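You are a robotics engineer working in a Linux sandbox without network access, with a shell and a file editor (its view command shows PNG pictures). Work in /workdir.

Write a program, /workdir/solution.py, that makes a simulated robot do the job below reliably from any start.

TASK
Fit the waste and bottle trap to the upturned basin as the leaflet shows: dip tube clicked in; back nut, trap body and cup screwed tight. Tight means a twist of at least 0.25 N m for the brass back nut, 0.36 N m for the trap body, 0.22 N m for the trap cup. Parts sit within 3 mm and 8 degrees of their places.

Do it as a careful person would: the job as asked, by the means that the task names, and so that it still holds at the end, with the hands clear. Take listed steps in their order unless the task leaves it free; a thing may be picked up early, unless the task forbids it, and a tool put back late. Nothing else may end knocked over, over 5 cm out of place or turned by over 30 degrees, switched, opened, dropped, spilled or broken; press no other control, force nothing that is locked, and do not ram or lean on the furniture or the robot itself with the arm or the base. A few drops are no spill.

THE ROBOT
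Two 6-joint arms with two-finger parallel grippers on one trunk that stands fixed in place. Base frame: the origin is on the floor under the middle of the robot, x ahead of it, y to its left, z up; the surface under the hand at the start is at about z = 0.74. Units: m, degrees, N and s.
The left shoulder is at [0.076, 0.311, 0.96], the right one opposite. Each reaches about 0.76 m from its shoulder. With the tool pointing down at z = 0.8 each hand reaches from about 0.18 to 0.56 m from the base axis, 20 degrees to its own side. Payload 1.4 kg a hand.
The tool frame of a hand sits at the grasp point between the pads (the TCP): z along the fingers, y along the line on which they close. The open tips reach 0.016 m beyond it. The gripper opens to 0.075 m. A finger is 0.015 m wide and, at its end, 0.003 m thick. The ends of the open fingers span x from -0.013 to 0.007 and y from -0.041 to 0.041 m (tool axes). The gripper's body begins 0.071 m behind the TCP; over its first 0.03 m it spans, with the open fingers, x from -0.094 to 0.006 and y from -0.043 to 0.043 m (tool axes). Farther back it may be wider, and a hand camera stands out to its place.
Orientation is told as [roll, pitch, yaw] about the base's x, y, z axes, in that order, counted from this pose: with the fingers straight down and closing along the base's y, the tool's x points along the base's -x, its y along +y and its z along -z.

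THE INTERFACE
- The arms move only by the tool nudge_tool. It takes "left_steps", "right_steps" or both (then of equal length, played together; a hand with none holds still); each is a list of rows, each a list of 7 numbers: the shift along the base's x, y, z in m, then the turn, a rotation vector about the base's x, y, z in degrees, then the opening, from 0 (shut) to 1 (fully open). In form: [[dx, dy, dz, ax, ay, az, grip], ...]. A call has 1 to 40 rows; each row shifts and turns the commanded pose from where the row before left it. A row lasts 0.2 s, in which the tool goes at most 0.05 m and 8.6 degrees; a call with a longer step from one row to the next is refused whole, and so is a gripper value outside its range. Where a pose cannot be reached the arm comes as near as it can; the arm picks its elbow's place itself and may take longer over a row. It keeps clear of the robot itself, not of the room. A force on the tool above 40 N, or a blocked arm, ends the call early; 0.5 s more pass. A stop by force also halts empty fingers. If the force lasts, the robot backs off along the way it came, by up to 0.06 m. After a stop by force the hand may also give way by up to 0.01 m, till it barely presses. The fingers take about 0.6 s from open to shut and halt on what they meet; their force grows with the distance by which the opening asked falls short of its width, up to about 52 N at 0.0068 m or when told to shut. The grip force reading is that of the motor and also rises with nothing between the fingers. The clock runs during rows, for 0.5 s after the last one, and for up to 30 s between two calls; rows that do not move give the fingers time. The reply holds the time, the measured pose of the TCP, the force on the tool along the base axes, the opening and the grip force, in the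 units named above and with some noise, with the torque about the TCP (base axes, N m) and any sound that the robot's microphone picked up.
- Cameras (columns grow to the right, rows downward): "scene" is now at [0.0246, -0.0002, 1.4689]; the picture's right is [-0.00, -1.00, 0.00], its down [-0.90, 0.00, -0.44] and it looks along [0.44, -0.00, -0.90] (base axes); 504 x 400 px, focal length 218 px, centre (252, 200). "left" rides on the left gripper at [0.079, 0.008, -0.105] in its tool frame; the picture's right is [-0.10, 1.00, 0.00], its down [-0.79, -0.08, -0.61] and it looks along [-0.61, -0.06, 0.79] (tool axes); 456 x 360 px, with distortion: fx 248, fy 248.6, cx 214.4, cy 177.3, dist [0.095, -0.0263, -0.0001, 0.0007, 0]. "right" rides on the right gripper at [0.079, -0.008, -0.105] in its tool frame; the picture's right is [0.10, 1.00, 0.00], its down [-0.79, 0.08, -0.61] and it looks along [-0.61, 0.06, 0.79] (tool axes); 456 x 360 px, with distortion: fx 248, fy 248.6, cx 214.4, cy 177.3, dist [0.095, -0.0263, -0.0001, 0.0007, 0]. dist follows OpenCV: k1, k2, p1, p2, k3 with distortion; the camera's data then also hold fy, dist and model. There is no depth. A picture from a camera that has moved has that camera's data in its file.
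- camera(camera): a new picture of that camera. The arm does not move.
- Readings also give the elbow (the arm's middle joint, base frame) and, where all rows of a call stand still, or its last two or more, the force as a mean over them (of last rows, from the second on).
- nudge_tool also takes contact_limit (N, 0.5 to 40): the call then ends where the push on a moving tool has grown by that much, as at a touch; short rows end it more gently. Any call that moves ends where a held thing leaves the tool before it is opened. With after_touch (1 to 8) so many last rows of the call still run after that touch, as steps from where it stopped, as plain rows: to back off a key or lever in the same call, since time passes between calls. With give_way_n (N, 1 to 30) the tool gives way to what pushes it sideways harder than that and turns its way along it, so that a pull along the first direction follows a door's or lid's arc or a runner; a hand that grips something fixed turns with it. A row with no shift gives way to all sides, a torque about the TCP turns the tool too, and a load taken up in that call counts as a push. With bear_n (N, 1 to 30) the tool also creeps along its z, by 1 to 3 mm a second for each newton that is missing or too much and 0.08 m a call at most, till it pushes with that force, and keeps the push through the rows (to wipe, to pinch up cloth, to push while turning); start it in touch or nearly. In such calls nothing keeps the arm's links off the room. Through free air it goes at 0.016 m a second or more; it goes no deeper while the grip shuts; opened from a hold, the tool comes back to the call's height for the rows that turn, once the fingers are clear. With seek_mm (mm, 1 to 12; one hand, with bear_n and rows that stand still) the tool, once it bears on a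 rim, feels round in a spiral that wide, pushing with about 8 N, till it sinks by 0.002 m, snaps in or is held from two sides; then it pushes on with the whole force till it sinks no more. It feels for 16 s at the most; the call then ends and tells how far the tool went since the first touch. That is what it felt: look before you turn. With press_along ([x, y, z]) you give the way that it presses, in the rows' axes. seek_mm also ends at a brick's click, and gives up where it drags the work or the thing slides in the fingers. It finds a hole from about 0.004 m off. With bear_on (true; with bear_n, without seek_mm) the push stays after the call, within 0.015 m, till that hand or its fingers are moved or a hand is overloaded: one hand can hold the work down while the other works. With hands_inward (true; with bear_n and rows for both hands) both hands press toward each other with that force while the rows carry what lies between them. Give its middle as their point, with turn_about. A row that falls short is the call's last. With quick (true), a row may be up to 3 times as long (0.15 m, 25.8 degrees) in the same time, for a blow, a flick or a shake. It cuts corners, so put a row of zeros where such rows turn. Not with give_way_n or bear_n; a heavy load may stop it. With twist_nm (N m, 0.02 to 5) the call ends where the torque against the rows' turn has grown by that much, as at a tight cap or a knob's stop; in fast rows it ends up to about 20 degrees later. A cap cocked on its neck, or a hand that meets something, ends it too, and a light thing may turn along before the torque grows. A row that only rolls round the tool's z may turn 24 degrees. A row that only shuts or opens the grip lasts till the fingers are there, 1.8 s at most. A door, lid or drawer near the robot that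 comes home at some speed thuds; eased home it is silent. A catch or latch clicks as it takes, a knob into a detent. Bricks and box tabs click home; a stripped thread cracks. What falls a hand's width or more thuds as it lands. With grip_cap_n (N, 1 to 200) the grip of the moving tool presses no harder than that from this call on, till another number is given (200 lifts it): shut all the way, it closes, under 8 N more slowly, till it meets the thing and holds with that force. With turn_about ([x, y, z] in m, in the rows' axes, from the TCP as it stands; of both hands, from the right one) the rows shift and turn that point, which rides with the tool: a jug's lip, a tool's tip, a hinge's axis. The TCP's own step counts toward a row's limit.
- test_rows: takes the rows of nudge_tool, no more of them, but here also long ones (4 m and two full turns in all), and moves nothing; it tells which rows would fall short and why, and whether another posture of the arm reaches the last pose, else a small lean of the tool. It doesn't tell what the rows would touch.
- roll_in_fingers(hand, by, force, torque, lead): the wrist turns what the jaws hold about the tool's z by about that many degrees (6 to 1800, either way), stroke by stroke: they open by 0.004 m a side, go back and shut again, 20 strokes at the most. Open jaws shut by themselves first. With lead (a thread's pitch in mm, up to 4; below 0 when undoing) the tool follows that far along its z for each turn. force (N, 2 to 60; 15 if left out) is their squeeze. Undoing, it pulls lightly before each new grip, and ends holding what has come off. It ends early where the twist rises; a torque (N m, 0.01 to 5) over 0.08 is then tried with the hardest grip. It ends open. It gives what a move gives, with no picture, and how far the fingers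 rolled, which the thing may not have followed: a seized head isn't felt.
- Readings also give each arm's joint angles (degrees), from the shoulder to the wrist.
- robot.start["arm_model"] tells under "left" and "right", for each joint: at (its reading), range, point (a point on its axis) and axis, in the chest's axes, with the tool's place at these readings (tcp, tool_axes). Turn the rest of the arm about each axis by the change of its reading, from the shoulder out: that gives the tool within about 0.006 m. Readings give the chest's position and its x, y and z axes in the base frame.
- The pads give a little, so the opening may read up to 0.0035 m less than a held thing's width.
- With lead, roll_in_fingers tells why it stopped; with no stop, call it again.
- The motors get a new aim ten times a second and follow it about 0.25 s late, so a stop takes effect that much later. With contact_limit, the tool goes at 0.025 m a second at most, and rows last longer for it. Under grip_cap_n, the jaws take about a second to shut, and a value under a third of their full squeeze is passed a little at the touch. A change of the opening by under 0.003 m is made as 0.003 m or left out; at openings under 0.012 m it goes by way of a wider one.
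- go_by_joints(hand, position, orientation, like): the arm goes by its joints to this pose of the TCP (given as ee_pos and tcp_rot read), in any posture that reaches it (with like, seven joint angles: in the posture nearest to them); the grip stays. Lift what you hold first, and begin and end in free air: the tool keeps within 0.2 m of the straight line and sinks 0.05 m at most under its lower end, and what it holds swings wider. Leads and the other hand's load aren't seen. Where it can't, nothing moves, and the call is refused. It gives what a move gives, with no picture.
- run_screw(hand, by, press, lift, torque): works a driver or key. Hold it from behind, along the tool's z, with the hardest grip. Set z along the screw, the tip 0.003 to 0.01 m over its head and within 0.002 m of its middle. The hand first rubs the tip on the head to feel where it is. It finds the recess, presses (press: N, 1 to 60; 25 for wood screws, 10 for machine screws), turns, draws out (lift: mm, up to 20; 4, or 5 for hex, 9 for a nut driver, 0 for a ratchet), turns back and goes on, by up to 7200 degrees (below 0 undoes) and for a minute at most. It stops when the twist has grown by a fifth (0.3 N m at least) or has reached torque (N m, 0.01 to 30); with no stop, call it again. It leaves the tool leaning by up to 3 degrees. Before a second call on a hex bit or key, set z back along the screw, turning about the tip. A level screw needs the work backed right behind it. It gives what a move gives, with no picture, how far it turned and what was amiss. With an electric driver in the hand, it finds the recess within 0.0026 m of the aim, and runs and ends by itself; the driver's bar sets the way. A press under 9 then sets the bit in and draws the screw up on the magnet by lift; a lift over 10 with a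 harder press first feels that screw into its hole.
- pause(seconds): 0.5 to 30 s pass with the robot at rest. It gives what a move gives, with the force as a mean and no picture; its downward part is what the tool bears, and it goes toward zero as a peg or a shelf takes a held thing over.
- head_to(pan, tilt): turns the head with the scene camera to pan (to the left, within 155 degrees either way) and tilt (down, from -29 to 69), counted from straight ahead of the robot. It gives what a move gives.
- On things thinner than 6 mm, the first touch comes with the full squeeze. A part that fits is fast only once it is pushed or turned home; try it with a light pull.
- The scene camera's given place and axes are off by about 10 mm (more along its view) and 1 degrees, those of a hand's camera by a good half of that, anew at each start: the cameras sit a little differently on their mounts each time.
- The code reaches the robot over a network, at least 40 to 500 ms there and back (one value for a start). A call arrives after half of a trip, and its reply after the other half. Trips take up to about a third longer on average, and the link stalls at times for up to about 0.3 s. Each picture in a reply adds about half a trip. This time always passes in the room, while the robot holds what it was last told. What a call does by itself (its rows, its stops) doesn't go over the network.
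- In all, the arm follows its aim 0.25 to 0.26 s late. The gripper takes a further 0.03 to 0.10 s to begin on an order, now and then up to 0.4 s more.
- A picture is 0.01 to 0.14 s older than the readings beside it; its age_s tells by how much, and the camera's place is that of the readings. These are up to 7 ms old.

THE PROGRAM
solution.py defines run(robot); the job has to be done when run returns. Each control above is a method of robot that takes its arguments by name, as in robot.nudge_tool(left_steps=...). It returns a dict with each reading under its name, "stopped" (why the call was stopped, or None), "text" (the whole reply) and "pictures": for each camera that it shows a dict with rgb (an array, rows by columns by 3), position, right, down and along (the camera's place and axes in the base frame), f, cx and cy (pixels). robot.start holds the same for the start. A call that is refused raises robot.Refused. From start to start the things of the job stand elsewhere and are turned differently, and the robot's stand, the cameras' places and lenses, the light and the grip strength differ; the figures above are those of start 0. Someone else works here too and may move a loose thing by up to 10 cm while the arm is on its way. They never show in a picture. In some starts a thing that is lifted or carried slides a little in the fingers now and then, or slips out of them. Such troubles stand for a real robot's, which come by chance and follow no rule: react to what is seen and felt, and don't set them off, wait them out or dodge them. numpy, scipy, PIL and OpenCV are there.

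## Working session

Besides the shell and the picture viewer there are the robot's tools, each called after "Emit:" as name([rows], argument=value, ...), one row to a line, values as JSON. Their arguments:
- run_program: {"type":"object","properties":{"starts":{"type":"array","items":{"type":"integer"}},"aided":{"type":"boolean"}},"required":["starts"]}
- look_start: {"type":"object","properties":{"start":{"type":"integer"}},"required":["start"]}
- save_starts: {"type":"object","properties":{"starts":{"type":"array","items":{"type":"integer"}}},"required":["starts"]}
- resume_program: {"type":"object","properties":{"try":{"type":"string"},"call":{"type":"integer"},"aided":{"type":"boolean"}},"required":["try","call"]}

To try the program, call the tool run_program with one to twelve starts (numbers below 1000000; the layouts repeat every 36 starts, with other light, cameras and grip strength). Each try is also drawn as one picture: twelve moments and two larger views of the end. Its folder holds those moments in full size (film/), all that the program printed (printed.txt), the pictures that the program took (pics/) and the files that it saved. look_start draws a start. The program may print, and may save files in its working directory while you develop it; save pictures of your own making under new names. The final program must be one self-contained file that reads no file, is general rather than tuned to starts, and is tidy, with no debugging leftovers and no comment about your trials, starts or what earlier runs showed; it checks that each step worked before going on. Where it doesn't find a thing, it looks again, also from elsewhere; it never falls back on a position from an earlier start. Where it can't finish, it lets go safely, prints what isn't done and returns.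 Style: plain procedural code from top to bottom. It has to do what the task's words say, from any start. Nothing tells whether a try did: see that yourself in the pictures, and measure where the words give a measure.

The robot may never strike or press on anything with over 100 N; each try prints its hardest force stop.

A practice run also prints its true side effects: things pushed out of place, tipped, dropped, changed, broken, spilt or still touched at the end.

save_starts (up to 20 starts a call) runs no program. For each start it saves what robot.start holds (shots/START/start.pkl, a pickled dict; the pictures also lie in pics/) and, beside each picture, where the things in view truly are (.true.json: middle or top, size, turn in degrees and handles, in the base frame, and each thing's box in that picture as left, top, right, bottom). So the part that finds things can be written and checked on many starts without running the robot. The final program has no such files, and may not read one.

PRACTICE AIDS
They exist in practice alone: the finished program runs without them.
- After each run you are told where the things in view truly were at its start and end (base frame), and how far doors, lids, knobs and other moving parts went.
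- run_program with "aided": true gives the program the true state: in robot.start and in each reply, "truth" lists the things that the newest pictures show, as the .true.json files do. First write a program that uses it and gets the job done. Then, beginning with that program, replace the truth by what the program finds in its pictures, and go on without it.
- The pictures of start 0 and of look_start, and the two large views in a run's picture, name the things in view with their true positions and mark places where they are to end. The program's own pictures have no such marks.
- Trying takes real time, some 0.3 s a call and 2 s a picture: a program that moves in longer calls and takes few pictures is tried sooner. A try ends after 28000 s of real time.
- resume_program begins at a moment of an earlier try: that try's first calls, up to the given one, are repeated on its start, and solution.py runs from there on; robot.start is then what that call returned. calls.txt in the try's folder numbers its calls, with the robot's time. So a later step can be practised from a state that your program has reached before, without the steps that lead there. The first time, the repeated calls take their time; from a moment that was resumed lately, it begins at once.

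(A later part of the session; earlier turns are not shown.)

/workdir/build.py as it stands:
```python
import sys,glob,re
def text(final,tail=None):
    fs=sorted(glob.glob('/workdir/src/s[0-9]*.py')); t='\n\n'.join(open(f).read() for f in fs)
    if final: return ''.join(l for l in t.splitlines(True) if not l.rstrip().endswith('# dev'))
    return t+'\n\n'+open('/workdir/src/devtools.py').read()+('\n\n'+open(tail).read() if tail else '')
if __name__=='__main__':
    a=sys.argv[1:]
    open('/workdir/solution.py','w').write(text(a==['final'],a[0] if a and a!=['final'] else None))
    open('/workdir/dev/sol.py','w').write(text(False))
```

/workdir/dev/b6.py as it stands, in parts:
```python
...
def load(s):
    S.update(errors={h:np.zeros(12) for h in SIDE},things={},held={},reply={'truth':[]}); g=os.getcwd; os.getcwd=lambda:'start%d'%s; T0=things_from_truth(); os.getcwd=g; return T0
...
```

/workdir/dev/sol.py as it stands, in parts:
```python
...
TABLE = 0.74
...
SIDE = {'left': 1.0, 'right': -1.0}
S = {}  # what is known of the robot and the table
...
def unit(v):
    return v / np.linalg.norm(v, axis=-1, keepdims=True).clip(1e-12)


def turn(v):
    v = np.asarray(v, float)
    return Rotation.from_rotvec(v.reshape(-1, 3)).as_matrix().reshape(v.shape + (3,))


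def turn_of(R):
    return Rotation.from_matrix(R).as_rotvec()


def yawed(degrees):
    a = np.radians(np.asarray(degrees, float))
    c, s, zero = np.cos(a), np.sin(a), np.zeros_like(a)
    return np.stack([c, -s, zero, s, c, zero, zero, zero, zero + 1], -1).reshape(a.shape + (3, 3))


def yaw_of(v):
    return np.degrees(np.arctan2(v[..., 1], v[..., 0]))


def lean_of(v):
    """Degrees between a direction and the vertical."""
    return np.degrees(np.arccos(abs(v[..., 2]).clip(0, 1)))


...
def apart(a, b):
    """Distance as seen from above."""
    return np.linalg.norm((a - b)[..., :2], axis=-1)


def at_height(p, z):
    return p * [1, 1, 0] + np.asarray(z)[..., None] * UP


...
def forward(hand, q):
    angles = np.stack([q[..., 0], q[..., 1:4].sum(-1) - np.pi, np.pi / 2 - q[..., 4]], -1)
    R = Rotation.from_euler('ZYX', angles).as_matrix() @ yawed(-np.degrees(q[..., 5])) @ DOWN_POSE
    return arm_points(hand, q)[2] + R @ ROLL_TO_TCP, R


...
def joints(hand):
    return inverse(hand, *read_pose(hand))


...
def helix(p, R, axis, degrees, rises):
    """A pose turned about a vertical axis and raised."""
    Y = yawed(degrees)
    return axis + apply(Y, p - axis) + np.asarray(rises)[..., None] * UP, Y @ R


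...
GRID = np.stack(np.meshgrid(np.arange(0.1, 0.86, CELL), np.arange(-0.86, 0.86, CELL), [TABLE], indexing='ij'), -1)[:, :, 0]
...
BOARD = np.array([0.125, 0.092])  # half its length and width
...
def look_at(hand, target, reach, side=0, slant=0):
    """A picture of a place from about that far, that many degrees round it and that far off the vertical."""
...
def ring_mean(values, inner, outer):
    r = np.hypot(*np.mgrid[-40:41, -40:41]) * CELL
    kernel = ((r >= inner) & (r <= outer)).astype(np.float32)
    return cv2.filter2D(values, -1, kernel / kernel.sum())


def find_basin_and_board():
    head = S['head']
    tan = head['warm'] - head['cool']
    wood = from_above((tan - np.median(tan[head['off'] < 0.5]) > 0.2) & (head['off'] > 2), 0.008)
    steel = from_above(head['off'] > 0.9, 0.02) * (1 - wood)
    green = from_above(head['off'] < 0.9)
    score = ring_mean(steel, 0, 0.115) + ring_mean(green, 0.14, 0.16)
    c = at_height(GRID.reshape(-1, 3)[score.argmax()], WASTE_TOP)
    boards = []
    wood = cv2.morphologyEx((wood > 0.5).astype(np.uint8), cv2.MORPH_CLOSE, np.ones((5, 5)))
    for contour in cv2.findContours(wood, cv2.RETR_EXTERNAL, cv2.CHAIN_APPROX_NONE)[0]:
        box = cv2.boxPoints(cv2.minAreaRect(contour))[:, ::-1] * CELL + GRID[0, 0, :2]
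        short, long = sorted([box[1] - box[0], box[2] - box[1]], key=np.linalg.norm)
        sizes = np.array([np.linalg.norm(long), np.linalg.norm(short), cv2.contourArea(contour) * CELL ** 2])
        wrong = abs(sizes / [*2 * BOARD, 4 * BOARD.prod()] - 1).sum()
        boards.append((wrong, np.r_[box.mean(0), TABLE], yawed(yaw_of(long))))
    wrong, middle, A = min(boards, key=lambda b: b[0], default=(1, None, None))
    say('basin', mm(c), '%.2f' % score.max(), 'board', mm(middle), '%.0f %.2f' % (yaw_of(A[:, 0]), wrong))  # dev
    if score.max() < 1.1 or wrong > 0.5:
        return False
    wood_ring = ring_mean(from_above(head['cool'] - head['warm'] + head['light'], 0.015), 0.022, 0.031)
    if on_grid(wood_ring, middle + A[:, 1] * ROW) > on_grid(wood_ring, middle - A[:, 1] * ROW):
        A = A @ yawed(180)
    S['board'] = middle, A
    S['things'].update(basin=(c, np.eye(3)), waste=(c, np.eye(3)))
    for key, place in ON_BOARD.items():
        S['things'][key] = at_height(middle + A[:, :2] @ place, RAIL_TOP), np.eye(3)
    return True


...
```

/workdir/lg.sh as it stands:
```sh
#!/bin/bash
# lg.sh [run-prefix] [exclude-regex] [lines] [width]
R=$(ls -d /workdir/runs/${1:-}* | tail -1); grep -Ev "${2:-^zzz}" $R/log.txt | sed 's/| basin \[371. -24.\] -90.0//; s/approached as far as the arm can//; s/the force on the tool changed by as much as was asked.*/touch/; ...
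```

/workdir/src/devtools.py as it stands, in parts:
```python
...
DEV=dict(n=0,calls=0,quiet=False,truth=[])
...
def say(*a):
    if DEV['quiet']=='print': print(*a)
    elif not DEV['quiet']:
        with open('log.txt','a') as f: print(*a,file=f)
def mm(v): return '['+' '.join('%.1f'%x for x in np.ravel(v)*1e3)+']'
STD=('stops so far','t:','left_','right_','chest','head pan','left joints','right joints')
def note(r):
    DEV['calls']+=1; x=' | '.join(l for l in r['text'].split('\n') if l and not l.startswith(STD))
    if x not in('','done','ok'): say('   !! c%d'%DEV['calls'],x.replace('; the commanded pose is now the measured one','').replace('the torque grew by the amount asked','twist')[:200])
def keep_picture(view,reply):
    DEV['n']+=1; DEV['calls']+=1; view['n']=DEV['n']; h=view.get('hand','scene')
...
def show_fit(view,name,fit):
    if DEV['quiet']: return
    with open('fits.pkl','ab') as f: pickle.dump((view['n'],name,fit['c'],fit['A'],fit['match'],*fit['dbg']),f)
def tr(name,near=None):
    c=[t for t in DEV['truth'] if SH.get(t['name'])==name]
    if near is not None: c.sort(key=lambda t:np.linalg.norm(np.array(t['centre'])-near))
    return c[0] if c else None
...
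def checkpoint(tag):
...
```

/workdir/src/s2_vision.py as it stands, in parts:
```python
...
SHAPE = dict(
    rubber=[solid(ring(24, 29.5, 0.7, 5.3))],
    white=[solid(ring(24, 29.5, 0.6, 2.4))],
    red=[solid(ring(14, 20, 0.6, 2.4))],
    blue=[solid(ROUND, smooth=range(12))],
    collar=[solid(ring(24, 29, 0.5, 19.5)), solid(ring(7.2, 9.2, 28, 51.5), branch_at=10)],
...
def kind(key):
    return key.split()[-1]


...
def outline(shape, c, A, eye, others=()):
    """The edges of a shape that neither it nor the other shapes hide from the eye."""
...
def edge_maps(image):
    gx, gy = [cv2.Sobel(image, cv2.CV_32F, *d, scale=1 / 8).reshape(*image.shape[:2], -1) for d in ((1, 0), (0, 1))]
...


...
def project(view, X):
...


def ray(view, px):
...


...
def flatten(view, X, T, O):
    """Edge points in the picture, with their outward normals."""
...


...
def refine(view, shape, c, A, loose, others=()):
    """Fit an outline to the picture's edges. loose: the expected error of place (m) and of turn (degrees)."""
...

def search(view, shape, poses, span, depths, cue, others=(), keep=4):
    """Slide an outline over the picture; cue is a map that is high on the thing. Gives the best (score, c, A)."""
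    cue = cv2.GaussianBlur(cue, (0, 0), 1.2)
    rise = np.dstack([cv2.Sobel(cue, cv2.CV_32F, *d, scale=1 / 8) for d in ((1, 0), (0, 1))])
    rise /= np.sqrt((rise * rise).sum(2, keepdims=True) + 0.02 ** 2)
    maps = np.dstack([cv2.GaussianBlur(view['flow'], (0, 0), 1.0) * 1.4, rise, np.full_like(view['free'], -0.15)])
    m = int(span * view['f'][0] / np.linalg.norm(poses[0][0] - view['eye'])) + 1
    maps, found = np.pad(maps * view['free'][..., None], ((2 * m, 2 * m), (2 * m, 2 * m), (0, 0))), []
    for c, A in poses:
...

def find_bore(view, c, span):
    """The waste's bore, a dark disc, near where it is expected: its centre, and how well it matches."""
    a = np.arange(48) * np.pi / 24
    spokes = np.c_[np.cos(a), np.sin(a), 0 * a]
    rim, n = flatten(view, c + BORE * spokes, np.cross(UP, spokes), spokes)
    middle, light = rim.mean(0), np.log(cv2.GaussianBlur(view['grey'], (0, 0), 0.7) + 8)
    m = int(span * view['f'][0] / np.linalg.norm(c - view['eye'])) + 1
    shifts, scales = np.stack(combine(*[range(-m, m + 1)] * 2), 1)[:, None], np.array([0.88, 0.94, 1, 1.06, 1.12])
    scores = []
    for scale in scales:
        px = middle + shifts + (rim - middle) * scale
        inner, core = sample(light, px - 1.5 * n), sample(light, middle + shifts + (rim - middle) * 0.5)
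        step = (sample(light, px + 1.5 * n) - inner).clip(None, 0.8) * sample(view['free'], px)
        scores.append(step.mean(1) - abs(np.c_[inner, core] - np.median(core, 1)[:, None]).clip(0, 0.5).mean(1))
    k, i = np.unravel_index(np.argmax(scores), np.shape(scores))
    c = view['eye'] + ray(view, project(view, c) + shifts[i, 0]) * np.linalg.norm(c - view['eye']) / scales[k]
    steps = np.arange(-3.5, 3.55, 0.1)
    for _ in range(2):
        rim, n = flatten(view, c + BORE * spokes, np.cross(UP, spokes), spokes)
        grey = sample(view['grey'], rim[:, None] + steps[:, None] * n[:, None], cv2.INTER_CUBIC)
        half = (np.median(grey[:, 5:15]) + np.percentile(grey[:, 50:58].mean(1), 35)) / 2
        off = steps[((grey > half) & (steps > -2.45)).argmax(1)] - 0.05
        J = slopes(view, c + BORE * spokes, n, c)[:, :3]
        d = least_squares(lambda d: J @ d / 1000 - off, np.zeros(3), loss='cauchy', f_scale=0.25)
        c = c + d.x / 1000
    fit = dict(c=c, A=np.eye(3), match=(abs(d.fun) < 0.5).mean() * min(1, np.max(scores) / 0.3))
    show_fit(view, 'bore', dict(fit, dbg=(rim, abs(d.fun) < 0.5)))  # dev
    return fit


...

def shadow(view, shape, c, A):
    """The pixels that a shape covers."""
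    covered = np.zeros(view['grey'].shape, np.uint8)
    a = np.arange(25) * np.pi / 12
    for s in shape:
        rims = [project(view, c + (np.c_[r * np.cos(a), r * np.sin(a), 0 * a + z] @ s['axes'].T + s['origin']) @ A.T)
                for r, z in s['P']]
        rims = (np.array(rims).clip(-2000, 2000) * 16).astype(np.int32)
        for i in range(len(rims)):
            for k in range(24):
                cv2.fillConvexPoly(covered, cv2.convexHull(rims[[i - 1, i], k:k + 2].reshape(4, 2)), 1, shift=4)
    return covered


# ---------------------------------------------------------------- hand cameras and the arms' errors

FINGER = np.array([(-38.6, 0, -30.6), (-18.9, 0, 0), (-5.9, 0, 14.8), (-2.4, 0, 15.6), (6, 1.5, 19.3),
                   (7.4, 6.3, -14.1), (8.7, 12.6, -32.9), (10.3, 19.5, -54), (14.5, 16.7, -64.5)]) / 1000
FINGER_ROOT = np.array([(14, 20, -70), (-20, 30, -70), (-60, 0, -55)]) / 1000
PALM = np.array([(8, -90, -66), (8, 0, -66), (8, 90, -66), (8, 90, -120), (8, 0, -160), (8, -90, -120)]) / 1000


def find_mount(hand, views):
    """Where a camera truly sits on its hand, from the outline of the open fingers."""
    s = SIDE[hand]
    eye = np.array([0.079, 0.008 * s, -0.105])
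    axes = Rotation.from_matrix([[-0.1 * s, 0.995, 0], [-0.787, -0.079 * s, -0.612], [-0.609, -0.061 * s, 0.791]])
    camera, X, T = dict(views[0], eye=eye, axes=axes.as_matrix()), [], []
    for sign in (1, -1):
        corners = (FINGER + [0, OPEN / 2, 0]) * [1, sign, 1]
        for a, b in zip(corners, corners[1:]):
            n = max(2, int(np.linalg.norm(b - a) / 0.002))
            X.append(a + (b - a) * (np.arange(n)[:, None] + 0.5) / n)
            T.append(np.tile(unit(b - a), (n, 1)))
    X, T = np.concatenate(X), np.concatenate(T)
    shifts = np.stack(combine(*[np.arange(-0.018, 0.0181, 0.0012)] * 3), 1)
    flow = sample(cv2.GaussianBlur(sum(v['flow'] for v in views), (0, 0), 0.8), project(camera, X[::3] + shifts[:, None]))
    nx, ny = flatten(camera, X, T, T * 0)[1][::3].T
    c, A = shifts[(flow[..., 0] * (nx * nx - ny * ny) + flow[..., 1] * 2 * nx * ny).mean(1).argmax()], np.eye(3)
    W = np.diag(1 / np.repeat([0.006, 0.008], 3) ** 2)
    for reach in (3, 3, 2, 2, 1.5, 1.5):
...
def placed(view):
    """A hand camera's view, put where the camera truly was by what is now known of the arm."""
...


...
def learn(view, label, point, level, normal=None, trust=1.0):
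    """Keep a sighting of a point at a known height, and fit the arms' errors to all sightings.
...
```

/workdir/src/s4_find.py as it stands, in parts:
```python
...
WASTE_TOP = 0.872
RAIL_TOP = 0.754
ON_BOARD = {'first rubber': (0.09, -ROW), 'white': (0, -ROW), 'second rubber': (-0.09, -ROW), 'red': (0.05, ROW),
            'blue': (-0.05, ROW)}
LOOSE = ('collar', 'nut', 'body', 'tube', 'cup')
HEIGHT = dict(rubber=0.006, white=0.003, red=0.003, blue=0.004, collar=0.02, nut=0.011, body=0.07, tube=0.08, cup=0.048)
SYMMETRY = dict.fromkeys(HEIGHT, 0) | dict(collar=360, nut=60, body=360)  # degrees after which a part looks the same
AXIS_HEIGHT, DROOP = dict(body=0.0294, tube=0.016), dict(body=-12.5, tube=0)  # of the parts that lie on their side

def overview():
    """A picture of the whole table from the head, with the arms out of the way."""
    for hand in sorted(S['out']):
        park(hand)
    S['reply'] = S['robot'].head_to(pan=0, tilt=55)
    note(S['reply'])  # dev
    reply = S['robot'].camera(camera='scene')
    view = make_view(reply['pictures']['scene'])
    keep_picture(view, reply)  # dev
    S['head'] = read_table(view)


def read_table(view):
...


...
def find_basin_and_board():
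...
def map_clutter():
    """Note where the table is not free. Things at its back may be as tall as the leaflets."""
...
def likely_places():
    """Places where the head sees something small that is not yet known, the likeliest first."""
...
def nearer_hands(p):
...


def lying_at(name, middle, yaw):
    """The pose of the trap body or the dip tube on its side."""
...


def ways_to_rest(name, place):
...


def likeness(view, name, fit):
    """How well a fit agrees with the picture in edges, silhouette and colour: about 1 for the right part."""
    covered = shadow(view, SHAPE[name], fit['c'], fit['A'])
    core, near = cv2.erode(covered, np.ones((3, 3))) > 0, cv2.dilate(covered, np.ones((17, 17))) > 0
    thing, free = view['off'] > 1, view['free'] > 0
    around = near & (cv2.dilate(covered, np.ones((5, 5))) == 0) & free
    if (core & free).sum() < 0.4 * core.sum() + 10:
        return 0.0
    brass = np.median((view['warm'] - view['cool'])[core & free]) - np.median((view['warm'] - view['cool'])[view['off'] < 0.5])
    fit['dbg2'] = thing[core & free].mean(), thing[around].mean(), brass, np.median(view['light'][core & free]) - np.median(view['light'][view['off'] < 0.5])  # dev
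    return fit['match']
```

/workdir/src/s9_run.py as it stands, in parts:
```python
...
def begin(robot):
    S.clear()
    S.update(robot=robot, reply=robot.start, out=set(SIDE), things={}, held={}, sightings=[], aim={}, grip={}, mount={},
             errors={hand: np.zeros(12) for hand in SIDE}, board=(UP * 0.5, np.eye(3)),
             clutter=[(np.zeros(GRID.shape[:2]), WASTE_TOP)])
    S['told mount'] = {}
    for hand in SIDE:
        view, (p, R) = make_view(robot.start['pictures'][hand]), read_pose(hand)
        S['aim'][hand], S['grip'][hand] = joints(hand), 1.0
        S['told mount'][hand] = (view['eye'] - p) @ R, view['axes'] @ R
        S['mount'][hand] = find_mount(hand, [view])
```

View /workdir/dev/z.png

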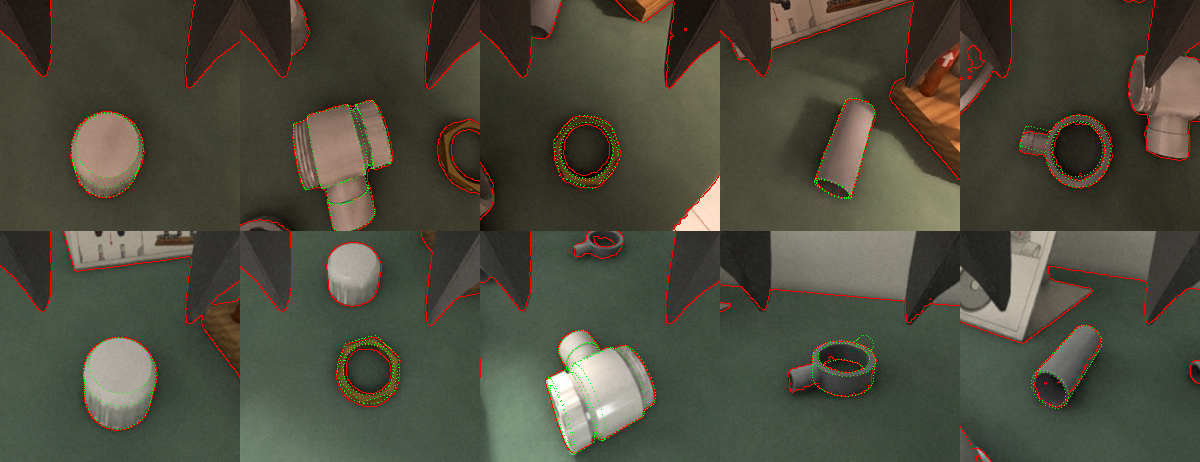

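```bash
cd /workdir; python3 - <<'E'
s=open('src/s2_vision.py').read()
old=s[s.index("def search(view"):s.index("def find_bore")]
new='''def shadow(view, shape, c, A):
    """The pixels that a shape covers."""
    covered = np.zeros(view['grey'].shape, np.uint8)
    a = np.arange(25) * np.pi / 12
    for s in shape:
        rims = np.array([np.c_[r * np.cos(a), r * np.sin(a), 0 * a + z] for r, z in s['P']]) * s['oval']
        rims = (project(view, c + (rims @ s['axes'].T + s['origin']) @ A.T).clip(-2000, 2000) * 16).astype(np.int32)
        for i in range(len(rims)):
            for k in range(24):
                cv2.fillConvexPoly(covered, cv2.convexHull(rims[[i - 1, i], k:k + 2].reshape(4, 2)), 1, shift=4)
    return covered


def agreement(view, shape, c, A):
    """How well a shape covers what is not table there, and nothing else: 1 at best, or where the table is not read."""
    if 'off' not in view:
        return 1.0
    covered, free = shadow(view, shape, c, A), view['free'] > 0
    core = (cv2.erode(covered, np.ones((3, 3))) > 0) & free
    around = (cv2.dilate(covered, np.ones((17, 17))) > cv2.dilate(covered, np.ones((5, 5)))) & free
    thing = view['off'] > 1
    return (thing[core].sum() - thing[around].sum()) / max(core.sum(), 0.3 * covered.sum(), 10)


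def search(view, shape, poses, span, depths, cue, others):
    """Slide an outline over the picture; cue is a map that is high on the thing. Gives the best (score, c, A)."""
    cue = cv2.GaussianBlur(cue, (0, 0), 1.2)
    rise = np.dstack([cv2.Sobel(cue, cv2.CV_32F, *d, scale=1 / 8) for d in ((1, 0), (0, 1))])
    rise /= np.sqrt((rise * rise).sum(2, keepdims=True) + 0.02 ** 2)
    maps = np.dstack([cv2.GaussianBlur(view['flow'], (0, 0), 1.0) * 1.4, rise, np.full_like(view['free'], -0.15)])
    m = int(span * view['f'][0] / np.linalg.norm(poses[0][0] - view['eye'])) + 1
    maps, found = np.pad(maps * view['free'][..., None], ((2 * m, 2 * m), (2 * m, 2 * m), (0, 0))), []
    for c, A in poses:
        X, T, O = [v[::max(1, len(v) // 130)] for v in outline(shape, c, A, view['eye'], others)]
        worth = np.where(O.any(1), 1, 0.5)
        for depth in depths:
            c1 = view['eye'] + (c - view['eye']) * depth
            px, n = flatten(view, X + c1 - c, T, O)
            weights = np.c_[(n[:, 0] ** 2 - n[:, 1] ** 2) * worth, 2 * n[:, 0] * n[:, 1] * worth,
                            -n * O.any(1)[:, None], worth].astype(np.float32)
            score = np.zeros((2 * m + 1, 2 * m + 1), np.float32)
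            for (x, y), weight in zip(np.round(px).astype(int) + 2 * m, weights):
                if m <= x < maps.shape[1] - m and m <= y < maps.shape[0] - m:
                    score += maps[y - m:y + m + 1, x - m:x + m + 1] @ weight
            y, x = np.unravel_index(score.argmax(), score.shape)
            d0, d = unit(c1 - view['eye']), ray(view, project(view, c1) + [x - m, y - m])
            c1, A1 = view['eye'] + d * np.linalg.norm(c1 - view['eye']), turn(np.cross(d0, d) * 0.5) @ A
            found.append((score.max() / (worth.sum() + 1e-6) + 2 * agreement(view, shape, c1, A1), c1, A1))
    best = []
    for score, c1, A1 in sorted(found, key=lambda f: -f[0]):
        if all(np.linalg.norm(project(view, c1) - project(view, c2)) > 4 or np.linalg.norm(turn_of(A1 @ A2.T)) > 0.3
               for _, c2, A2 in best):
            best.append((score, c1, A1))
    return best[:4]


def locate(view, name, poses, span=0.025, loose=(0.02, 8), others=(), depths=(0.9, 0.95, 1, 1.05, 1.1), shape=None):
    """The best fit of a part's outline near the poses in which it is expected."""
    shape = shape or SHAPE[name]
    cue = view['cool'] - view['warm'] if name == 'blue' else view['warm'] * (-1 if name in ('rubber', 'white') else 1)
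    if name in ('red', 'blue'):
        view = dict(view, **edge_maps(cue * 96))
    if 'off' in view:
        cue = view['off'].clip(0, 2) * 0.1
    fits = [dict(refine(view, shape, c, A, loose, others), score=score)
            for score, c, A in search(view, shape, poses, span, depths, cue, others)]
    for fit in fits:
        fit['agreement'] = agreement(view, shape, fit['c'], fit['A'])
    fit = max(fits, key=lambda f: f['match'] + f['agreement'] + 0.4 * f['score'])
    show_fit(view, name, fit)  # dev
    return fit


'''
s=s.replace(old,new)
i=s.rindex("def shadow(view"); s=s[:i]+s[s.index("# ---------------------------------------------------------------- hand cameras"):]
open('src/s2_vision.py','w').write(s)

s=open('src/s4_find.py').read()
s=s[:s.index("def likeness")]
s+='''def middle_of(name, c, A):
    return c + A[..., 2] * HEIGHT[name] / 2


def is_lying(A):
    return lean_of(A[:, 2]) > 45


def colour_fits(view, name, fit):
    """Whether the pixels that a fit covers have the part's colour."""
    core = (shadow(view, SHAPE[name], fit['c'], fit['A']) > 0) & (view['free'] > 0)
    if core.sum() < 30:
        return False
    around = (cv2.dilate(core.astype(np.uint8), np.ones((15, 15))) > core) & (view['free'] > 0)
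    tan, light = [np.median(v[core]) - np.median(v[around]) for v in (view['warm'] - view['cool'], view['light'])]
    fit['dbg2'] = tan, light  # dev
    return dict(nut=tan > 0.3, rubber=light < -0.1, white=light > 0.1, blue=tan < -0.2, red=True).get(name, tan < 0.3)


def believable(view, name, fit):
    return fit['match'] > 0.3 and fit['agreement'] > 0.55 and fit['seen'] > 25 and colour_fits(view, name, fit)


def level_at(place):
    """The height at which a thing rests there: on the table, or on the rails of the board."""
    c, A = S['board']
    return RAIL_TOP if (abs((place - c) @ A)[:2] < BOARD).all() else TABLE


def note_place(view, key, fit):
    """Take a fit as the place of a resting part, and learn about the arm from it."""
    name, label = kind(key), f'{key} {S["visit"]}'
    trust = min(1, 0.14 / np.linalg.norm(fit['c'] - view['eye'])) ** 2
    if is_lying(fit['A']):
        middle = learn(view, label, middle_of(name, fit['c'], fit['A']), TABLE + AXIS_HEIGHT[name], None, trust / 2)
        S['things'][key] = lying_at(name, middle, yaw_of(placed(view)['R'] @ view['R'].T @ fit['A'][:, 2]))
    else:
        level = level_at(fit['c']) if name not in LOOSE else TABLE
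        middle = learn(view, label, fit['c'], level, fit['A'][:, 2], trust)
        yaw = yaw_of(placed(view)['R'] @ view['R'].T @ fit['A'][:, 0])
        S['things'][key] = at_height(middle, (level + middle[2]) / 2), yawed(yaw)
    say('  seen', view['n'], key, '%.2f %.2f' % (fit['match'], fit['agreement']), 'raw z %.1f lean %.1f' % (fit['c'][2] * 1e3, lean_of(fit['A'][:, 2])), mm(middle), true_off(key))  # dev


def sight(view, key, span):
    """Find a resting part again, near its last place and about as it was turned."""
    name, (c, A) = kind(key), S['things'][key]
    view = read_table(view) if name in LOOSE else view
    middle, turns = middle_of(name, c, A), (0, -15, 15) if SYMMETRY[name] or is_lying(A) else (0,)
    fit = locate(view, name, [helix(c, A, middle, degrees, 0) for degrees in turns], span)
    if not believable(view, name, fit):
        say('  NOT seen', view['n'], key, '%.2f %.2f' % (fit['match'], fit['agreement']), fit.get('dbg2'), true_off(key))  # dev
        return False
    note_place(view, key, fit)
    return True


def recognise(view, place, keys, span):
    """Which of these parts lies about a place, however it is turned. Notes where it is."""
    found, table = [], read_table(view)
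    for key in keys:
        name = kind(key)
        seen = table if name in LOOSE else view
        fit = locate(seen, name, ways_to_rest(name, place), span, depths=(0.93, 1, 1.07))
        taken = [k for k, (c, A) in S['things'].items() if k != key and
                 apart(middle_of(name, fit['c'], fit['A']), c if k in ('basin', 'waste') else middle_of(kind(k), c, A)) < 0.03]
        if believable(seen, name, fit) and not taken:
            found.append((fit['match'] + fit['agreement'], key, fit))
    if found:
        _, key, fit = max(found, key=lambda f: f[0])
        note_place(view, key, fit)
        return key
    say('  nothing', view['n'], 'at', mm(place[:2]))  # dev


def view_of(place, reach):
    for hand in nearer_hands(place):
        view = look_at(hand, place, reach)
        if view:
            return view


def set_axis(c):
    """The waste is here, and with it the basin and all that is fitted."""
    shift = c - S['things']['waste'][0]
    for key in ['basin', 'waste', *S['fitted']]:
        S['things'][key] = S['things'][key][0] + shift, S['things'][key][1]


def sight_waste(view, span, label):
    fit = find_bore(view, S['things']['waste'][0], span)
    if fit['match'] > 0.5:
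        trust = min(1, 0.14 / np.linalg.norm(fit['c'] - view['eye'])) ** 2
        set_axis(learn(view, label, fit['c'], WASTE_TOP, None, trust))
    say('  waste', view['n'], view['hand'], '%.2f' % fit['match'], mm(fit['c']), mm(S['things']['waste'][0]))  # dev
    return fit['match'] > 0.5


def survey():
    """Find everything, and learn how far each arm is from where it reads to be."""
    for tilt in (55, 48, 62):
        overview(tilt)
        if find_basin_and_board():
            break
    else:
        raise RuntimeError('the basin and the washer board were not found')
    map_clutter()
    places, from_head, seen = likely_places(), S['things']['waste'][0], 0
    for hand in SIDE:
        for reach, side, slant in ((0.22, 0, 25), (0.15, 60, 45), (0.15, -60, 45), (0.14, 0, 60)):
            view = look_at(hand, S['things']['waste'][0], reach, side, slant)
            seen += bool(view and sight_waste(view, 0.06 if reach > 0.2 else 0.03, 'waste'))
    if seen < 2:
        raise RuntimeError('the waste was not found')
    shift = at_height(S['things']['waste'][0] - from_head, 0)
    S['head']['eye'] = S['head']['eye'] + shift
    for key in ['board', *ON_BOARD]:
        store = S if key == 'board' else S['things']
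        store[key] = store[key][0] + shift, store[key][1]
    for place in places:
        missing = [key for key in LOOSE if key not in S['things']]
        view = missing and view_of(place + shift, 0.22)
        if view:
            recognise(view, place + shift, missing, 0.04)
    map_clutter()
'''
s=s.replace('''def overview():''','''def overview(tilt=55):''').replace("head_to(pan=0, tilt=55)","head_to(pan=0, tilt=tilt)")
open('src/s4_find.py','w').write(s)
s=open('src/s9_run.py').read()
s=s.replace("sightings=[], aim={}","sightings=[], fitted=[], visit=0, aim={}")
open('src/s9_run.py','w').write(s)
s=open('src/devtools.py').read()
s+='''def true_off(key):
    name=kind(key)
    if key not in S['things']: return ''
    c,A=S['things'][key]; m=middle_of(name,c,A)+A[:,0]*dict(collar=0.0115,body=0.0145).get(name,0); t=tr(name,m)
    return '' if t is None else '{off %s y%d/%d}'%(' '.join('%.0f'%x for x in (m-t['centre'])*1e3),t['yaw'],yaw_of(A[:,2 if is_lying(A) else 0]))
'''
s=s.replace("""def note(r):
""","""def note(r):
    if DEV.get('dump'):
        with open('replies.pkl','ab') as f: pickle.dump(({h:(S['aim'][h],joints(h),r[h+'_contact_force'],r[h+'_wrist_torque']) for h in SIDE},r['stopped']),f)
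""")
open('src/devtools.py','w').write(s)
E
cat > dev/t2.py <<'E'
def run(robot):
    DEV['dump']=True; t0=time.time(); begin(robot); survey(); checkpoint('survey'); say({k:np.degrees(v[:6]).round(1) for k,v in S['errors'].items()},'missing',[k for k in LOOSE if k not in S['things']],'real %.0f'%(time.time()-t0))
    for key in ON_BOARD:
        v=view_of(S['things'][key][0],0.16); v and sight(v,key,0.035)
E
python3 build.py dev/t2.py
```

```text
(no output)
```

Emit:
run_program(starts=[0,4,13,17], aided=true)

```text
start 0: the program ran to its end; ended at 126 s after 48 calls; force stops 0; side effects: none; picture: runs/047_start0/film.png
truly, at the start (base frame, m): upturned steel basin middle [0.422, 0.043, 0.806], turned -89.0 degrees; thick rubber washer middle [0.347, 0.449, 0.757], turned -87.0 degrees; grey overflow collar middle [0.349, -0.194, 0.75], turned 37.0 degrees; thick rubber washer middle [0.356, 0.269, 0.757], turned -87.0 degrees; white plastic washer middle [0.351, 0.359, 0.755], turned -87.0 degrees; small red washer middle [0.446, 0.313, 0.755], turned -87.0 degrees; blue sealing ring middle [0.441, 0.413, 0.756], turned -87.0 degrees; brass back nut middle [0.208, -0.005, 0.745], turned -32.0 degrees; trap body middle [0.466, -0.178, 0.766], turned -84.0 degrees; grey dip tube middle [0.359, -0.393, 0.756], turned -20.0 degrees; trap cup middle [0.473, -0.427, 0.764], turned -47.0 degrees; washer board middle [0.397, 0.361, 0.747], turned -87.0 degrees
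truly, at the end (base frame, m): upturned steel basin middle [0.422, 0.043, 0.806], turned -89.0 degrees; thick rubber washer middle [0.347, 0.449, 0.757], turned -87.0 degrees; grey overflow collar middle [0.349, -0.194, 0.75], turned 37.0 degrees; thick rubber washer middle [0.356, 0.269, 0.757], turned -87.0 degrees; white plastic washer middle [0.351, 0.359, 0.755], turned -87.0 degrees; small red washer middle [0.446, 0.313, 0.755], turned -87.0 degrees; blue sealing ring middle [0.441, 0.413, 0.756], turned -87.0 degrees; brass back nut middle [0.208, -0.005, 0.745], turned -32.0 degrees; trap body middle [0.466, -0.178, 0.766], turned -84.0 degrees; grey dip tube middle [0.359, -0.393, 0.756], turned -20.0 degrees; trap cup middle [0.473, -0.427, 0.764], turned -47.0 degrees; washer board middle [0.397, 0.361, 0.747], turned -87.0 degrees; trap leaflet middle [0.744, 0.229, 0.873], turned -93.0 degrees; blue taped plastic pipe middle [0.368, -0.565, 0.792], turned -90.0 degrees; red taped copper pipe middle [0.368, -0.615, 0.792], turned -90.0 degrees; long copper pipe middle [0.432, -0.565, 0.804], turned -90.0 degrees

start 4: the program ran to its end; ended at 95 s after 36 calls; force stops 0; side effects: none; picture: runs/047_start4/film.png
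truly, at the start (base frame, m): upturned steel basin middle [0.62, -0.152, 0.806], turned -14.0 degrees; thick rubber washer middle [0.351, 0.461, 0.757], turned -115.0 degrees; grey overflow collar middle [0.351, -0.443, 0.75], turned 47.0 degrees; thick rubber washer middle [0.273, 0.298, 0.757], turned -115.0 degrees; white plastic washer middle [0.312, 0.38, 0.755], turned -115.0 degrees; small red washer middle [0.373, 0.295, 0.755], turned -115.0 degrees; blue sealing ring middle [0.416, 0.385, 0.756], turned -115.0 degrees; brass back nut middle [0.257, -0.334, 0.745], turned 80.0 degrees; trap body middle [0.506, -0.396, 0.766], turned 105.0 degrees; grey dip tube middle [0.372, -0.111, 0.756], turned 60.0 degrees; trap cup middle [0.234, -0.114, 0.764], turned 76.0 degrees; washer board middle [0.353, 0.36, 0.747], turned -115.0 degrees; blue taped plastic pipe middle [0.368, -0.565, 0.792], turned -90.0 degrees; long copper pipe middle [0.432, -0.565, 0.804], turned -90.0 degrees; trap leaflet middle [0.646, 0.316, 0.873], turned -89.0 degrees; red taped copper pipe middle [0.368, -0.615, 0.792], turned -90.0 degrees
truly, at the end (base frame, m): upturned steel basin middle [0.62, -0.152, 0.806], turned -14.0 degrees; thick rubber washer middle [0.351, 0.461, 0.757], turned -115.0 degrees; grey overflow collar middle [0.351, -0.443, 0.75], turned 47.0 degrees; thick rubber washer middle [0.273, 0.298, 0.757], turned -115.0 degrees; white plastic washer middle [0.312, 0.38, 0.755], turned -115.0 degrees; small red washer middle [0.373, 0.295, 0.755], turned -115.0 degrees; blue sealing ring middle [0.416, 0.385, 0.756], turned -115.0 degrees; brass back nut middle [0.257, -0.334, 0.745], turned 80.0 degrees; trap body middle [0.506, -0.396, 0.766], turned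 105.0 degrees; grey dip tube middle [0.372, -0.111, 0.756], turned 60.0 degrees; trap cup middle [0.234, -0.114, 0.764], turned 76.0 degrees; washer board middle [0.353, 0.36, 0.747], turned -115.0 degrees; trap leaflet middle [0.646, 0.316, 0.873], turned -89.0 degrees; blue taped plastic pipe middle [0.368, -0.565, 0.792], turned -90.0 degrees; red taped copper pipe middle [0.368, -0.615, 0.792], turned -90.0 degrees; long copper pipe middle [0.432, -0.565, 0.804], turned -90.0 degrees

start 13: the program ran to its end; ended at 97 s after 42 calls; force stops 0; side effects: none; picture: runs/047_start13/film.png
truly, at the start (base frame, m): upturned steel basin middle [0.466, 0.077, 0.806], turned -90.0 degrees; thick rubber washer middle [0.397, 0.525, 0.757], turned -97.0 degrees; grey overflow collar middle [0.761, -0.135, 0.75], turned 5.0 degrees; thick rubber washer middle [0.375, 0.347, 0.757], turned -97.0 degrees; white plastic washer middle [0.386, 0.436, 0.755], turned -97.0 degrees; small red washer middle [0.471, 0.375, 0.755], turned -97.0 degrees; blue sealing ring middle [0.484, 0.474, 0.756], turned -97.0 degrees; brass back nut middle [0.512, -0.286, 0.745], turned 165.0 degrees; trap body middle [0.532, -0.166, 0.766], turned 165.0 degrees; grey dip tube middle [0.267, -0.191, 0.756], turned 25.0 degrees; trap cup middle [0.448, -0.381, 0.764], turned 148.0 degrees; blue taped plastic pipe middle [0.418, -0.515, 0.792], turned -90.0 degrees; long copper pipe middle [0.482, -0.515, 0.804], turned -90.0 degrees; long plastic pipe middle [0.482, -0.565, 0.804], turned -90.0 degrees; grey blanking plug middle [0.418, -0.615, 0.769], turned -90.0 degrees; pipe stand middle [0.45, -0.59, 0.753], turned -90.0 degrees
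truly, at the end (base frame, m): upturned steel basin middle [0.466, 0.077, 0.806], turned -90.0 degrees; thick rubber washer middle [0.397, 0.525, 0.757], turned -97.0 degrees; grey overflow collar middle [0.761, -0.135, 0.75], turned 5.0 degrees; thick rubber washer middle [0.375, 0.347, 0.757], turned -97.0 degrees; white plastic washer middle [0.386, 0.436, 0.755], turned -97.0 degrees; small red washer middle [0.471, 0.375, 0.755], turned -97.0 degrees; blue sealing ring middle [0.484, 0.474, 0.756], turned -97.0 degrees; brass back nut middle [0.512, -0.286, 0.745], turned 165.0 degrees; trap body middle [0.532, -0.166, 0.766], turned 165.0 degrees; grey dip tube middle [0.267, -0.191, 0.756], turned 25.0 degrees; trap cup middle [0.448, -0.381, 0.764], turned 148.0 degrees; washer board middle [0.432, 0.43, 0.747], turned -97.0 degrees; trap leaflet middle [0.719, 0.352, 0.873], turned -88.0 degrees; blue taped plastic pipe middle [0.418, -0.515, 0.792], turned -90.0 degrees; red taped copper pipe middle [0.418, -0.565, 0.792], turned -90.0 degrees; grey blanking plug middle [0.418, -0.615, 0.769], turned -90.0 degrees

start 17: the program crashed; ended at 11 s after 4 calls; force stops 0; side effects: none; picture: runs/047_start17/film.png
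truly, at the start (base frame, m): upturned steel basin middle [0.511, 0.136, 0.806], turned -87.0 degrees; thick rubber washer middle [0.362, 0.543, 0.757], turned -80.0 degrees; grey overflow collar middle [0.501, -0.122, 0.75], turned 131.0 degrees; thick rubber washer middle [0.392, 0.366, 0.757], turned -80.0 degrees; white plastic washer middle [0.377, 0.455, 0.755], turned -80.0 degrees; small red washer middle [0.476, 0.421, 0.755], turned -80.0 degrees; blue sealing ring middle [0.459, 0.519, 0.756], turned -80.0 degrees; brass back nut middle [0.464, -0.284, 0.745], turned 154.0 degrees; trap body middle [0.734, -0.045, 0.766], turned -4.0 degrees; grey dip tube middle [0.344, -0.131, 0.756], turned -99.0 degrees; trap cup middle [0.68, -0.161, 0.764], turned 128.0 degrees; blue taped plastic pipe middle [0.468, -0.465, 0.792], turned -90.0 degrees; red taped copper pipe middle [0.468, -0.515, 0.792], turned -90.0 degrees; long copper pipe middle [0.532, -0.465, 0.804], turned -90.0 degrees; grey blanking plug middle [0.468, -0.565, 0.769], turned -90.0 degrees; long plastic pipe middle [0.532, -0.515, 0.804], turned -90.0 degrees
truly, at the end (base frame, m): upturned steel basin middle [0.511, 0.136, 0.806], turned -87.0 degrees; thick rubber washer middle [0.362, 0.543, 0.757], turned -80.0 degrees; grey overflow collar middle [0.501, -0.122, 0.75], turned 131.0 degrees; thick rubber washer middle [0.392, 0.366, 0.757], turned -80.0 degrees; white plastic washer middle [0.377, 0.455, 0.755], turned -80.0 degrees; small red washer middle [0.476, 0.421, 0.755], turned -80.0 degrees; blue sealing ring middle [0.459, 0.519, 0.756], turned -80.0 degrees; brass back nut middle [0.464, -0.284, 0.745], turned 154.0 degrees; trap body middle [0.734, -0.045, 0.766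], turned -4.0 degrees; grey dip tube middle [0.344, -0.131, 0.756], turned -99.0 degrees; trap cup middle [0.68, -0.161, 0.764], turned 128.0 degrees; washer board middle [0.422, 0.462, 0.747], turned -80.0 degrees; red taped copper pipe middle [0.468, -0.515, 0.792], turned -90.0 degrees; blue taped plastic pipe middle [0.468, -0.465, 0.792], turned -90.0 degrees; grey blanking plug middle [0.468, -0.565, 0.769], turned -90.0 degrees
Traceback (most recent call last):
  File "solution.py", line 1136, in run
    DEV['dump']=True; t0=time.time(); begin(robot); survey(); checkpoint('survey'); say({k:np.degrees(v[:6]).round(1) for k,v in S['errors'].items()},'missing',[k for k in LOOSE if k not in S['things']],'real %.0f'%(time.time()-t0))
                                                    ~~~~~~^^
  File "solution.py", line 1058, in survey
    raise RuntimeError('the waste was not found')
RuntimeError: the waste was not found
```

```bash
cd /workdir; ./lg.sh 047_start0 '^zz' 40 130;  ./lg.sh 047_start4 'mount' 40 130
```

```text
mount left [-9.3  4.2  7.2] 0.74
mount right [9.4 2.3 0.8] 0.76
basin [424.0 24.0 872.0] 2.00 board [387.1 324.2 740.0] 94 0.15
  waste 2 left 0.75 [430.1 27.4 875.0] [429.4 27.9 872.2]
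  waste 3 left 0.90 [425.3 27.1 874.9] [424.5 27.5 873.0]
  waste 4 left 0.77 [427.7 27.5 870.8] [427.1 27.5 871.3]
  waste 5 left 0.60 [422.9 28.5 882.4] [419.2 30.8 873.5]
  waste 6 right 0.92 [423.7 45.2 875.5] [421.7 37.2 871.9]
  waste 7 right 1.00 [418.2 43.5 862.2] [420.3 42.4 868.5]
  waste 8 right 1.00 [425.9 38.5 878.8] [424.4 39.5 873.2]
  waste 9 right 0.85 [430.8 46.7 870.3] [427.5 43.7 871.5]
  seen 10 cup 0.83 1.00 raw z 738.0 lean 1.2 [469.3 -432.1 738.7] {off -4 -5 -1 y-47/0}
  seen 11 body 0.65 1.00 raw z 768.4 lean 89.3 [464.7 -166.3 768.9] {off -0 -2 0 y-84/-175}
  seen 12 tube 0.90 1.00 raw z 754.8 lean 89.3 [354.1 -397.0 754.5] {off -5 -4 0 y-20/68}
  seen 13 collar 0.80 0.91 raw z 738.7 lean 1.1 [338.4 -204.1 739.4] {off -1 -3 -0 y37/35}
  nothing 14 at [367.5 -524.3]
  nothing 15 at [623.5 43.7]
  seen 16 nut 0.67 0.60 raw z 751.9 lean 11.7 [210.8 -5.1 750.8] {off 3 -0 6 y-32/26}
== survey call 37 t104
{'left': array([ 1.1,  2.6, -1.7,  3.4, -0.5, -1. ]), 'right': array([-0.8, -1.4,  1.6, -1.1, -0.6,  0.6])} missing [] real 35
  seen 17 first rubber 0.78 1.00 raw z 750.0 lean 0.9 [349.6 275.0 751.7] {off -6 6 -1 y-87/0}
  seen 18 white 0.97 1.00 raw z 753.8 lean 3.9 [342.6 366.0 753.7] {off -8 7 0 y-87/0}
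  seen 19 second rubber 0.77 1.00 raw z 752.4 lean 1.3 [333.0 458.2 752.9] {off -14 9 -1 y-87/0}
  seen 20 red 0.73 1.00 raw z 758.0 lean 3.9 [438.1 320.2 757.2] {off -8 7 2 y-87/1}
  seen 21 blue 0.85 1.00 raw z 754.2 lean 1.1 [431.7 422.1 754.2] {off -9 9 0 y-87/0}
48 125.5 s camera
basin [632.0 -160.0 872.0] 1.79 board [348.3 343.0 740.0] 66 0.06
   way score -0.010
  waste 2 left 0.79 [638.7 -166.7 872.0] [638.7 -166.7 872.0]
   way score -0.008
  waste 3 right 1.00 [631.6 -145.8 868.0] [633.2 -145.9 870.8]
  waste 4 right 0.52 [632.6 -149.6 875.1] [636.8 -157.7 872.4]
  waste 5 right 1.00 [634.9 -159.1 871.4] [635.5 -158.9 871.7]
  waste 6 right 0.71 [638.9 -158.7 875.9] [636.6 -159.4 873.4]
  seen 7 nut 0.68 0.98 raw z 739.3 lean 3.1 [260.9 -338.8 739.3] {off 4 -5 0 y80/21}
  seen 8 tube 0.87 1.00 raw z 751.7 lean 87.7 [377.4 -109.4 753.6] {off 5 2 0 y60/154}
  seen 9 collar 0.64 0.90 raw z 738.9 lean 2.3 [345.7 -460.6 739.2] {off 1 -8 -0 y47/57}
  seen 10 cup 0.35 0.96 raw z 745.5 lean 2.6 [237.1 -111.8 743.3] {off 3 2 2 y76/0}
  seen 11 body 0.63 0.93 raw z 774.2 lean 87.6 [515.0 -416.5 774.8] {off 4 -7 0 y105/18}
== survey call 25 t71
{'left': array([ 0.2, -0.2,  0.1,  0.6, -0.2, -0.3]), 'right': array([-0.6, -0.3,  0.7, -1.5,  0.9,  0.1])} missing [] real 26
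  seen 12 first rubber 0.68 1.00 raw z 758.2 lean 2.6 [270.8 302.9 754.6] {off -2 5 0 y-115/0}
  seen 13 white 0.93 1.00 raw z 754.9 lean 2.8 [308.7 383.0 754.4] {off -3 3 1 y-115/0}
  seen 14 second rubber 0.70 1.00 raw z 754.9 lean 1.4 [347.1 464.8 754.6] {off -4 4 0 y-115/0}
  seen 15 red 0.83 1.00 raw z 756.8 lean 5.7 [370.8 294.3 756.0] {off -2 -1 2 y-115/1}
  seen 16 blue 0.95 1.00 raw z 755.0 lean 0.4 [412.6 387.0 754.6] {off -3 2 0 y-115/0}
36 95.2 s camera
```

```bash
cd /workdir; ./lg.sh 047_start17 'mount' 10 130; ./lg.sh 047_start13 'mount|waste|rubber|white|red|blue' 14 130; python3 dev/show.py 047_start0 2 1 0 16 14; cp dev/z.png dev/z1.png; python3 dev/show.py 047_start4 2 1 0 9 10; cp dev/z.png dev/z2.png;  python3 dev/show.py 047_start17 1 1 0 1; python3 -c "
import cv2,numpy as np
a,b,c=[cv2.imread('dev/z%s.png'%k) for k in('1','2','')]
cv2.imwrite('dev/z.png',np.vstack([np.hstack([a[:,:456],cv2.resize(c,(456,360))]),b]))"
```

```text
basin [856.0 284.0 872.0] 1.79 board [437.1 481.3 740.0] 100 0.14
4 10.6 s camera
  File "solution.py", line 1058, in survey
    raise RuntimeError('the waste was not found')
RuntimeError: the waste was not found
basin [492.0 88.0 872.0] 1.80 board [447.7 445.8 740.0] 83 0.15
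  seen 10 cup 0.71 1.00 raw z 737.1 lean 1.2 [446.4 -385.5 738.3] {off -2 -4 -1 y148/0}
  seen 11 nut 0.64 0.92 raw z 747.2 lean 8.0 [512.3 -290.6 746.2] {off 0 -5 4 y165/43}
  seen 12 collar 0.51 0.95 raw z 742.9 lean 0.7 [746.3 -139.4 741.8] {off -3 -4 1 y5/0}
  seen 13 body 0.69 1.00 raw z 768.5 lean 88.9 [544.9 -169.3 769.2] {off -1 0 0 y165/75}
  seen 14 tube 0.81 0.95 raw z 756.1 lean 89.7 [264.8 -189.3 755.9] {off -2 2 0 y25/116}
== survey call 31 t77
{'left': array([ 0.9,  1.3, -0.8,  1.4, -1. , -1. ]), 'right': array([-0.6, -3.1,  2.4, -2.2, -0.4,  0.6])} missing [] real 30
42 96.6 s camera
```

View /workdir/dev/z.png

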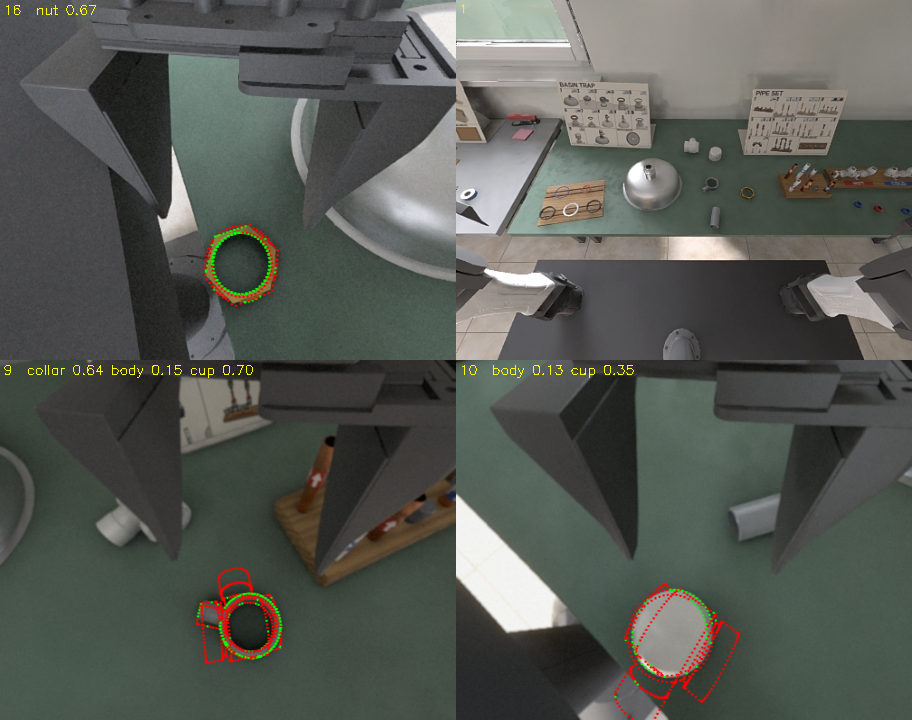

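```bash
cd /workdir; python3 - <<'E'
s=open('src/s4_find.py').read()
s=s.replace("score = ring_mean(steel, 0, 0.115) + ring_mean(green, 0.14, 0.16)","score = (ring_mean(steel, 0, 0.115) + ring_mean(green, 0.14, 0.16)) * (abs(GRID[..., 0] - 0.48) < 0.24)")
s=s.replace("for degrees in turns], span)","for degrees in turns], span, (0.015, 4))")
s=s.replace("ways_to_rest(name, place), span, depths=","ways_to_rest(name, place), span, (0.02, 4), depths=")
open('src/s4_find.py','w').write(s)
E
python3 build.py dev/t2.py
cat > dev/d5.py <<'E'
import sys,glob; sys.path.insert(0,'/workdir/dev')
from sol import *
D=[];Tq=[]
for fn in glob.glob('/workdir/runs/047*/replies.pkl'):
    f=open(fn,'rb')
    while True:
        try: d,st=pickle.load(f)
        except EOFError: break
        for h,(aim,q,F,T) in d.items():
            p,R=forward(h,q); J=[]
            for k in range(6):
                p1,R1=forward(h,q+1e-5*np.eye(6)[k]); J.append(np.r_[p1-p,turn_of(R1@R.T)]/1e-5)
            if abs(aim-q).max()<0.06: D.append(aim-q); Tq.append(np.array(J)@np.r_[F,T])
D=np.array(D);Tq=np.array(Tq); print(len(D))
for k in range(6):
    a=np.polyfit(D[:,k],-Tq[:,k],1); print(k,a.round(2),np.std(-Tq[:,k]-np.polyval(a,D[:,k])).round(2),np.std(Tq[:,k]).round(2))
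E
python3 dev/d5.py
```

```text
146
0 [25.19  0.02] 0.23 0.28
1 [-23.89  -0.21] 0.53 0.67
2 [66.52  0.06] 1.03 1.53
3 [-12.49   0.07] 1.21 1.22
4 [-1.74  0.01] 0.13 0.13
5 [ 6.44 -0.  ] 0.09 0.12
```

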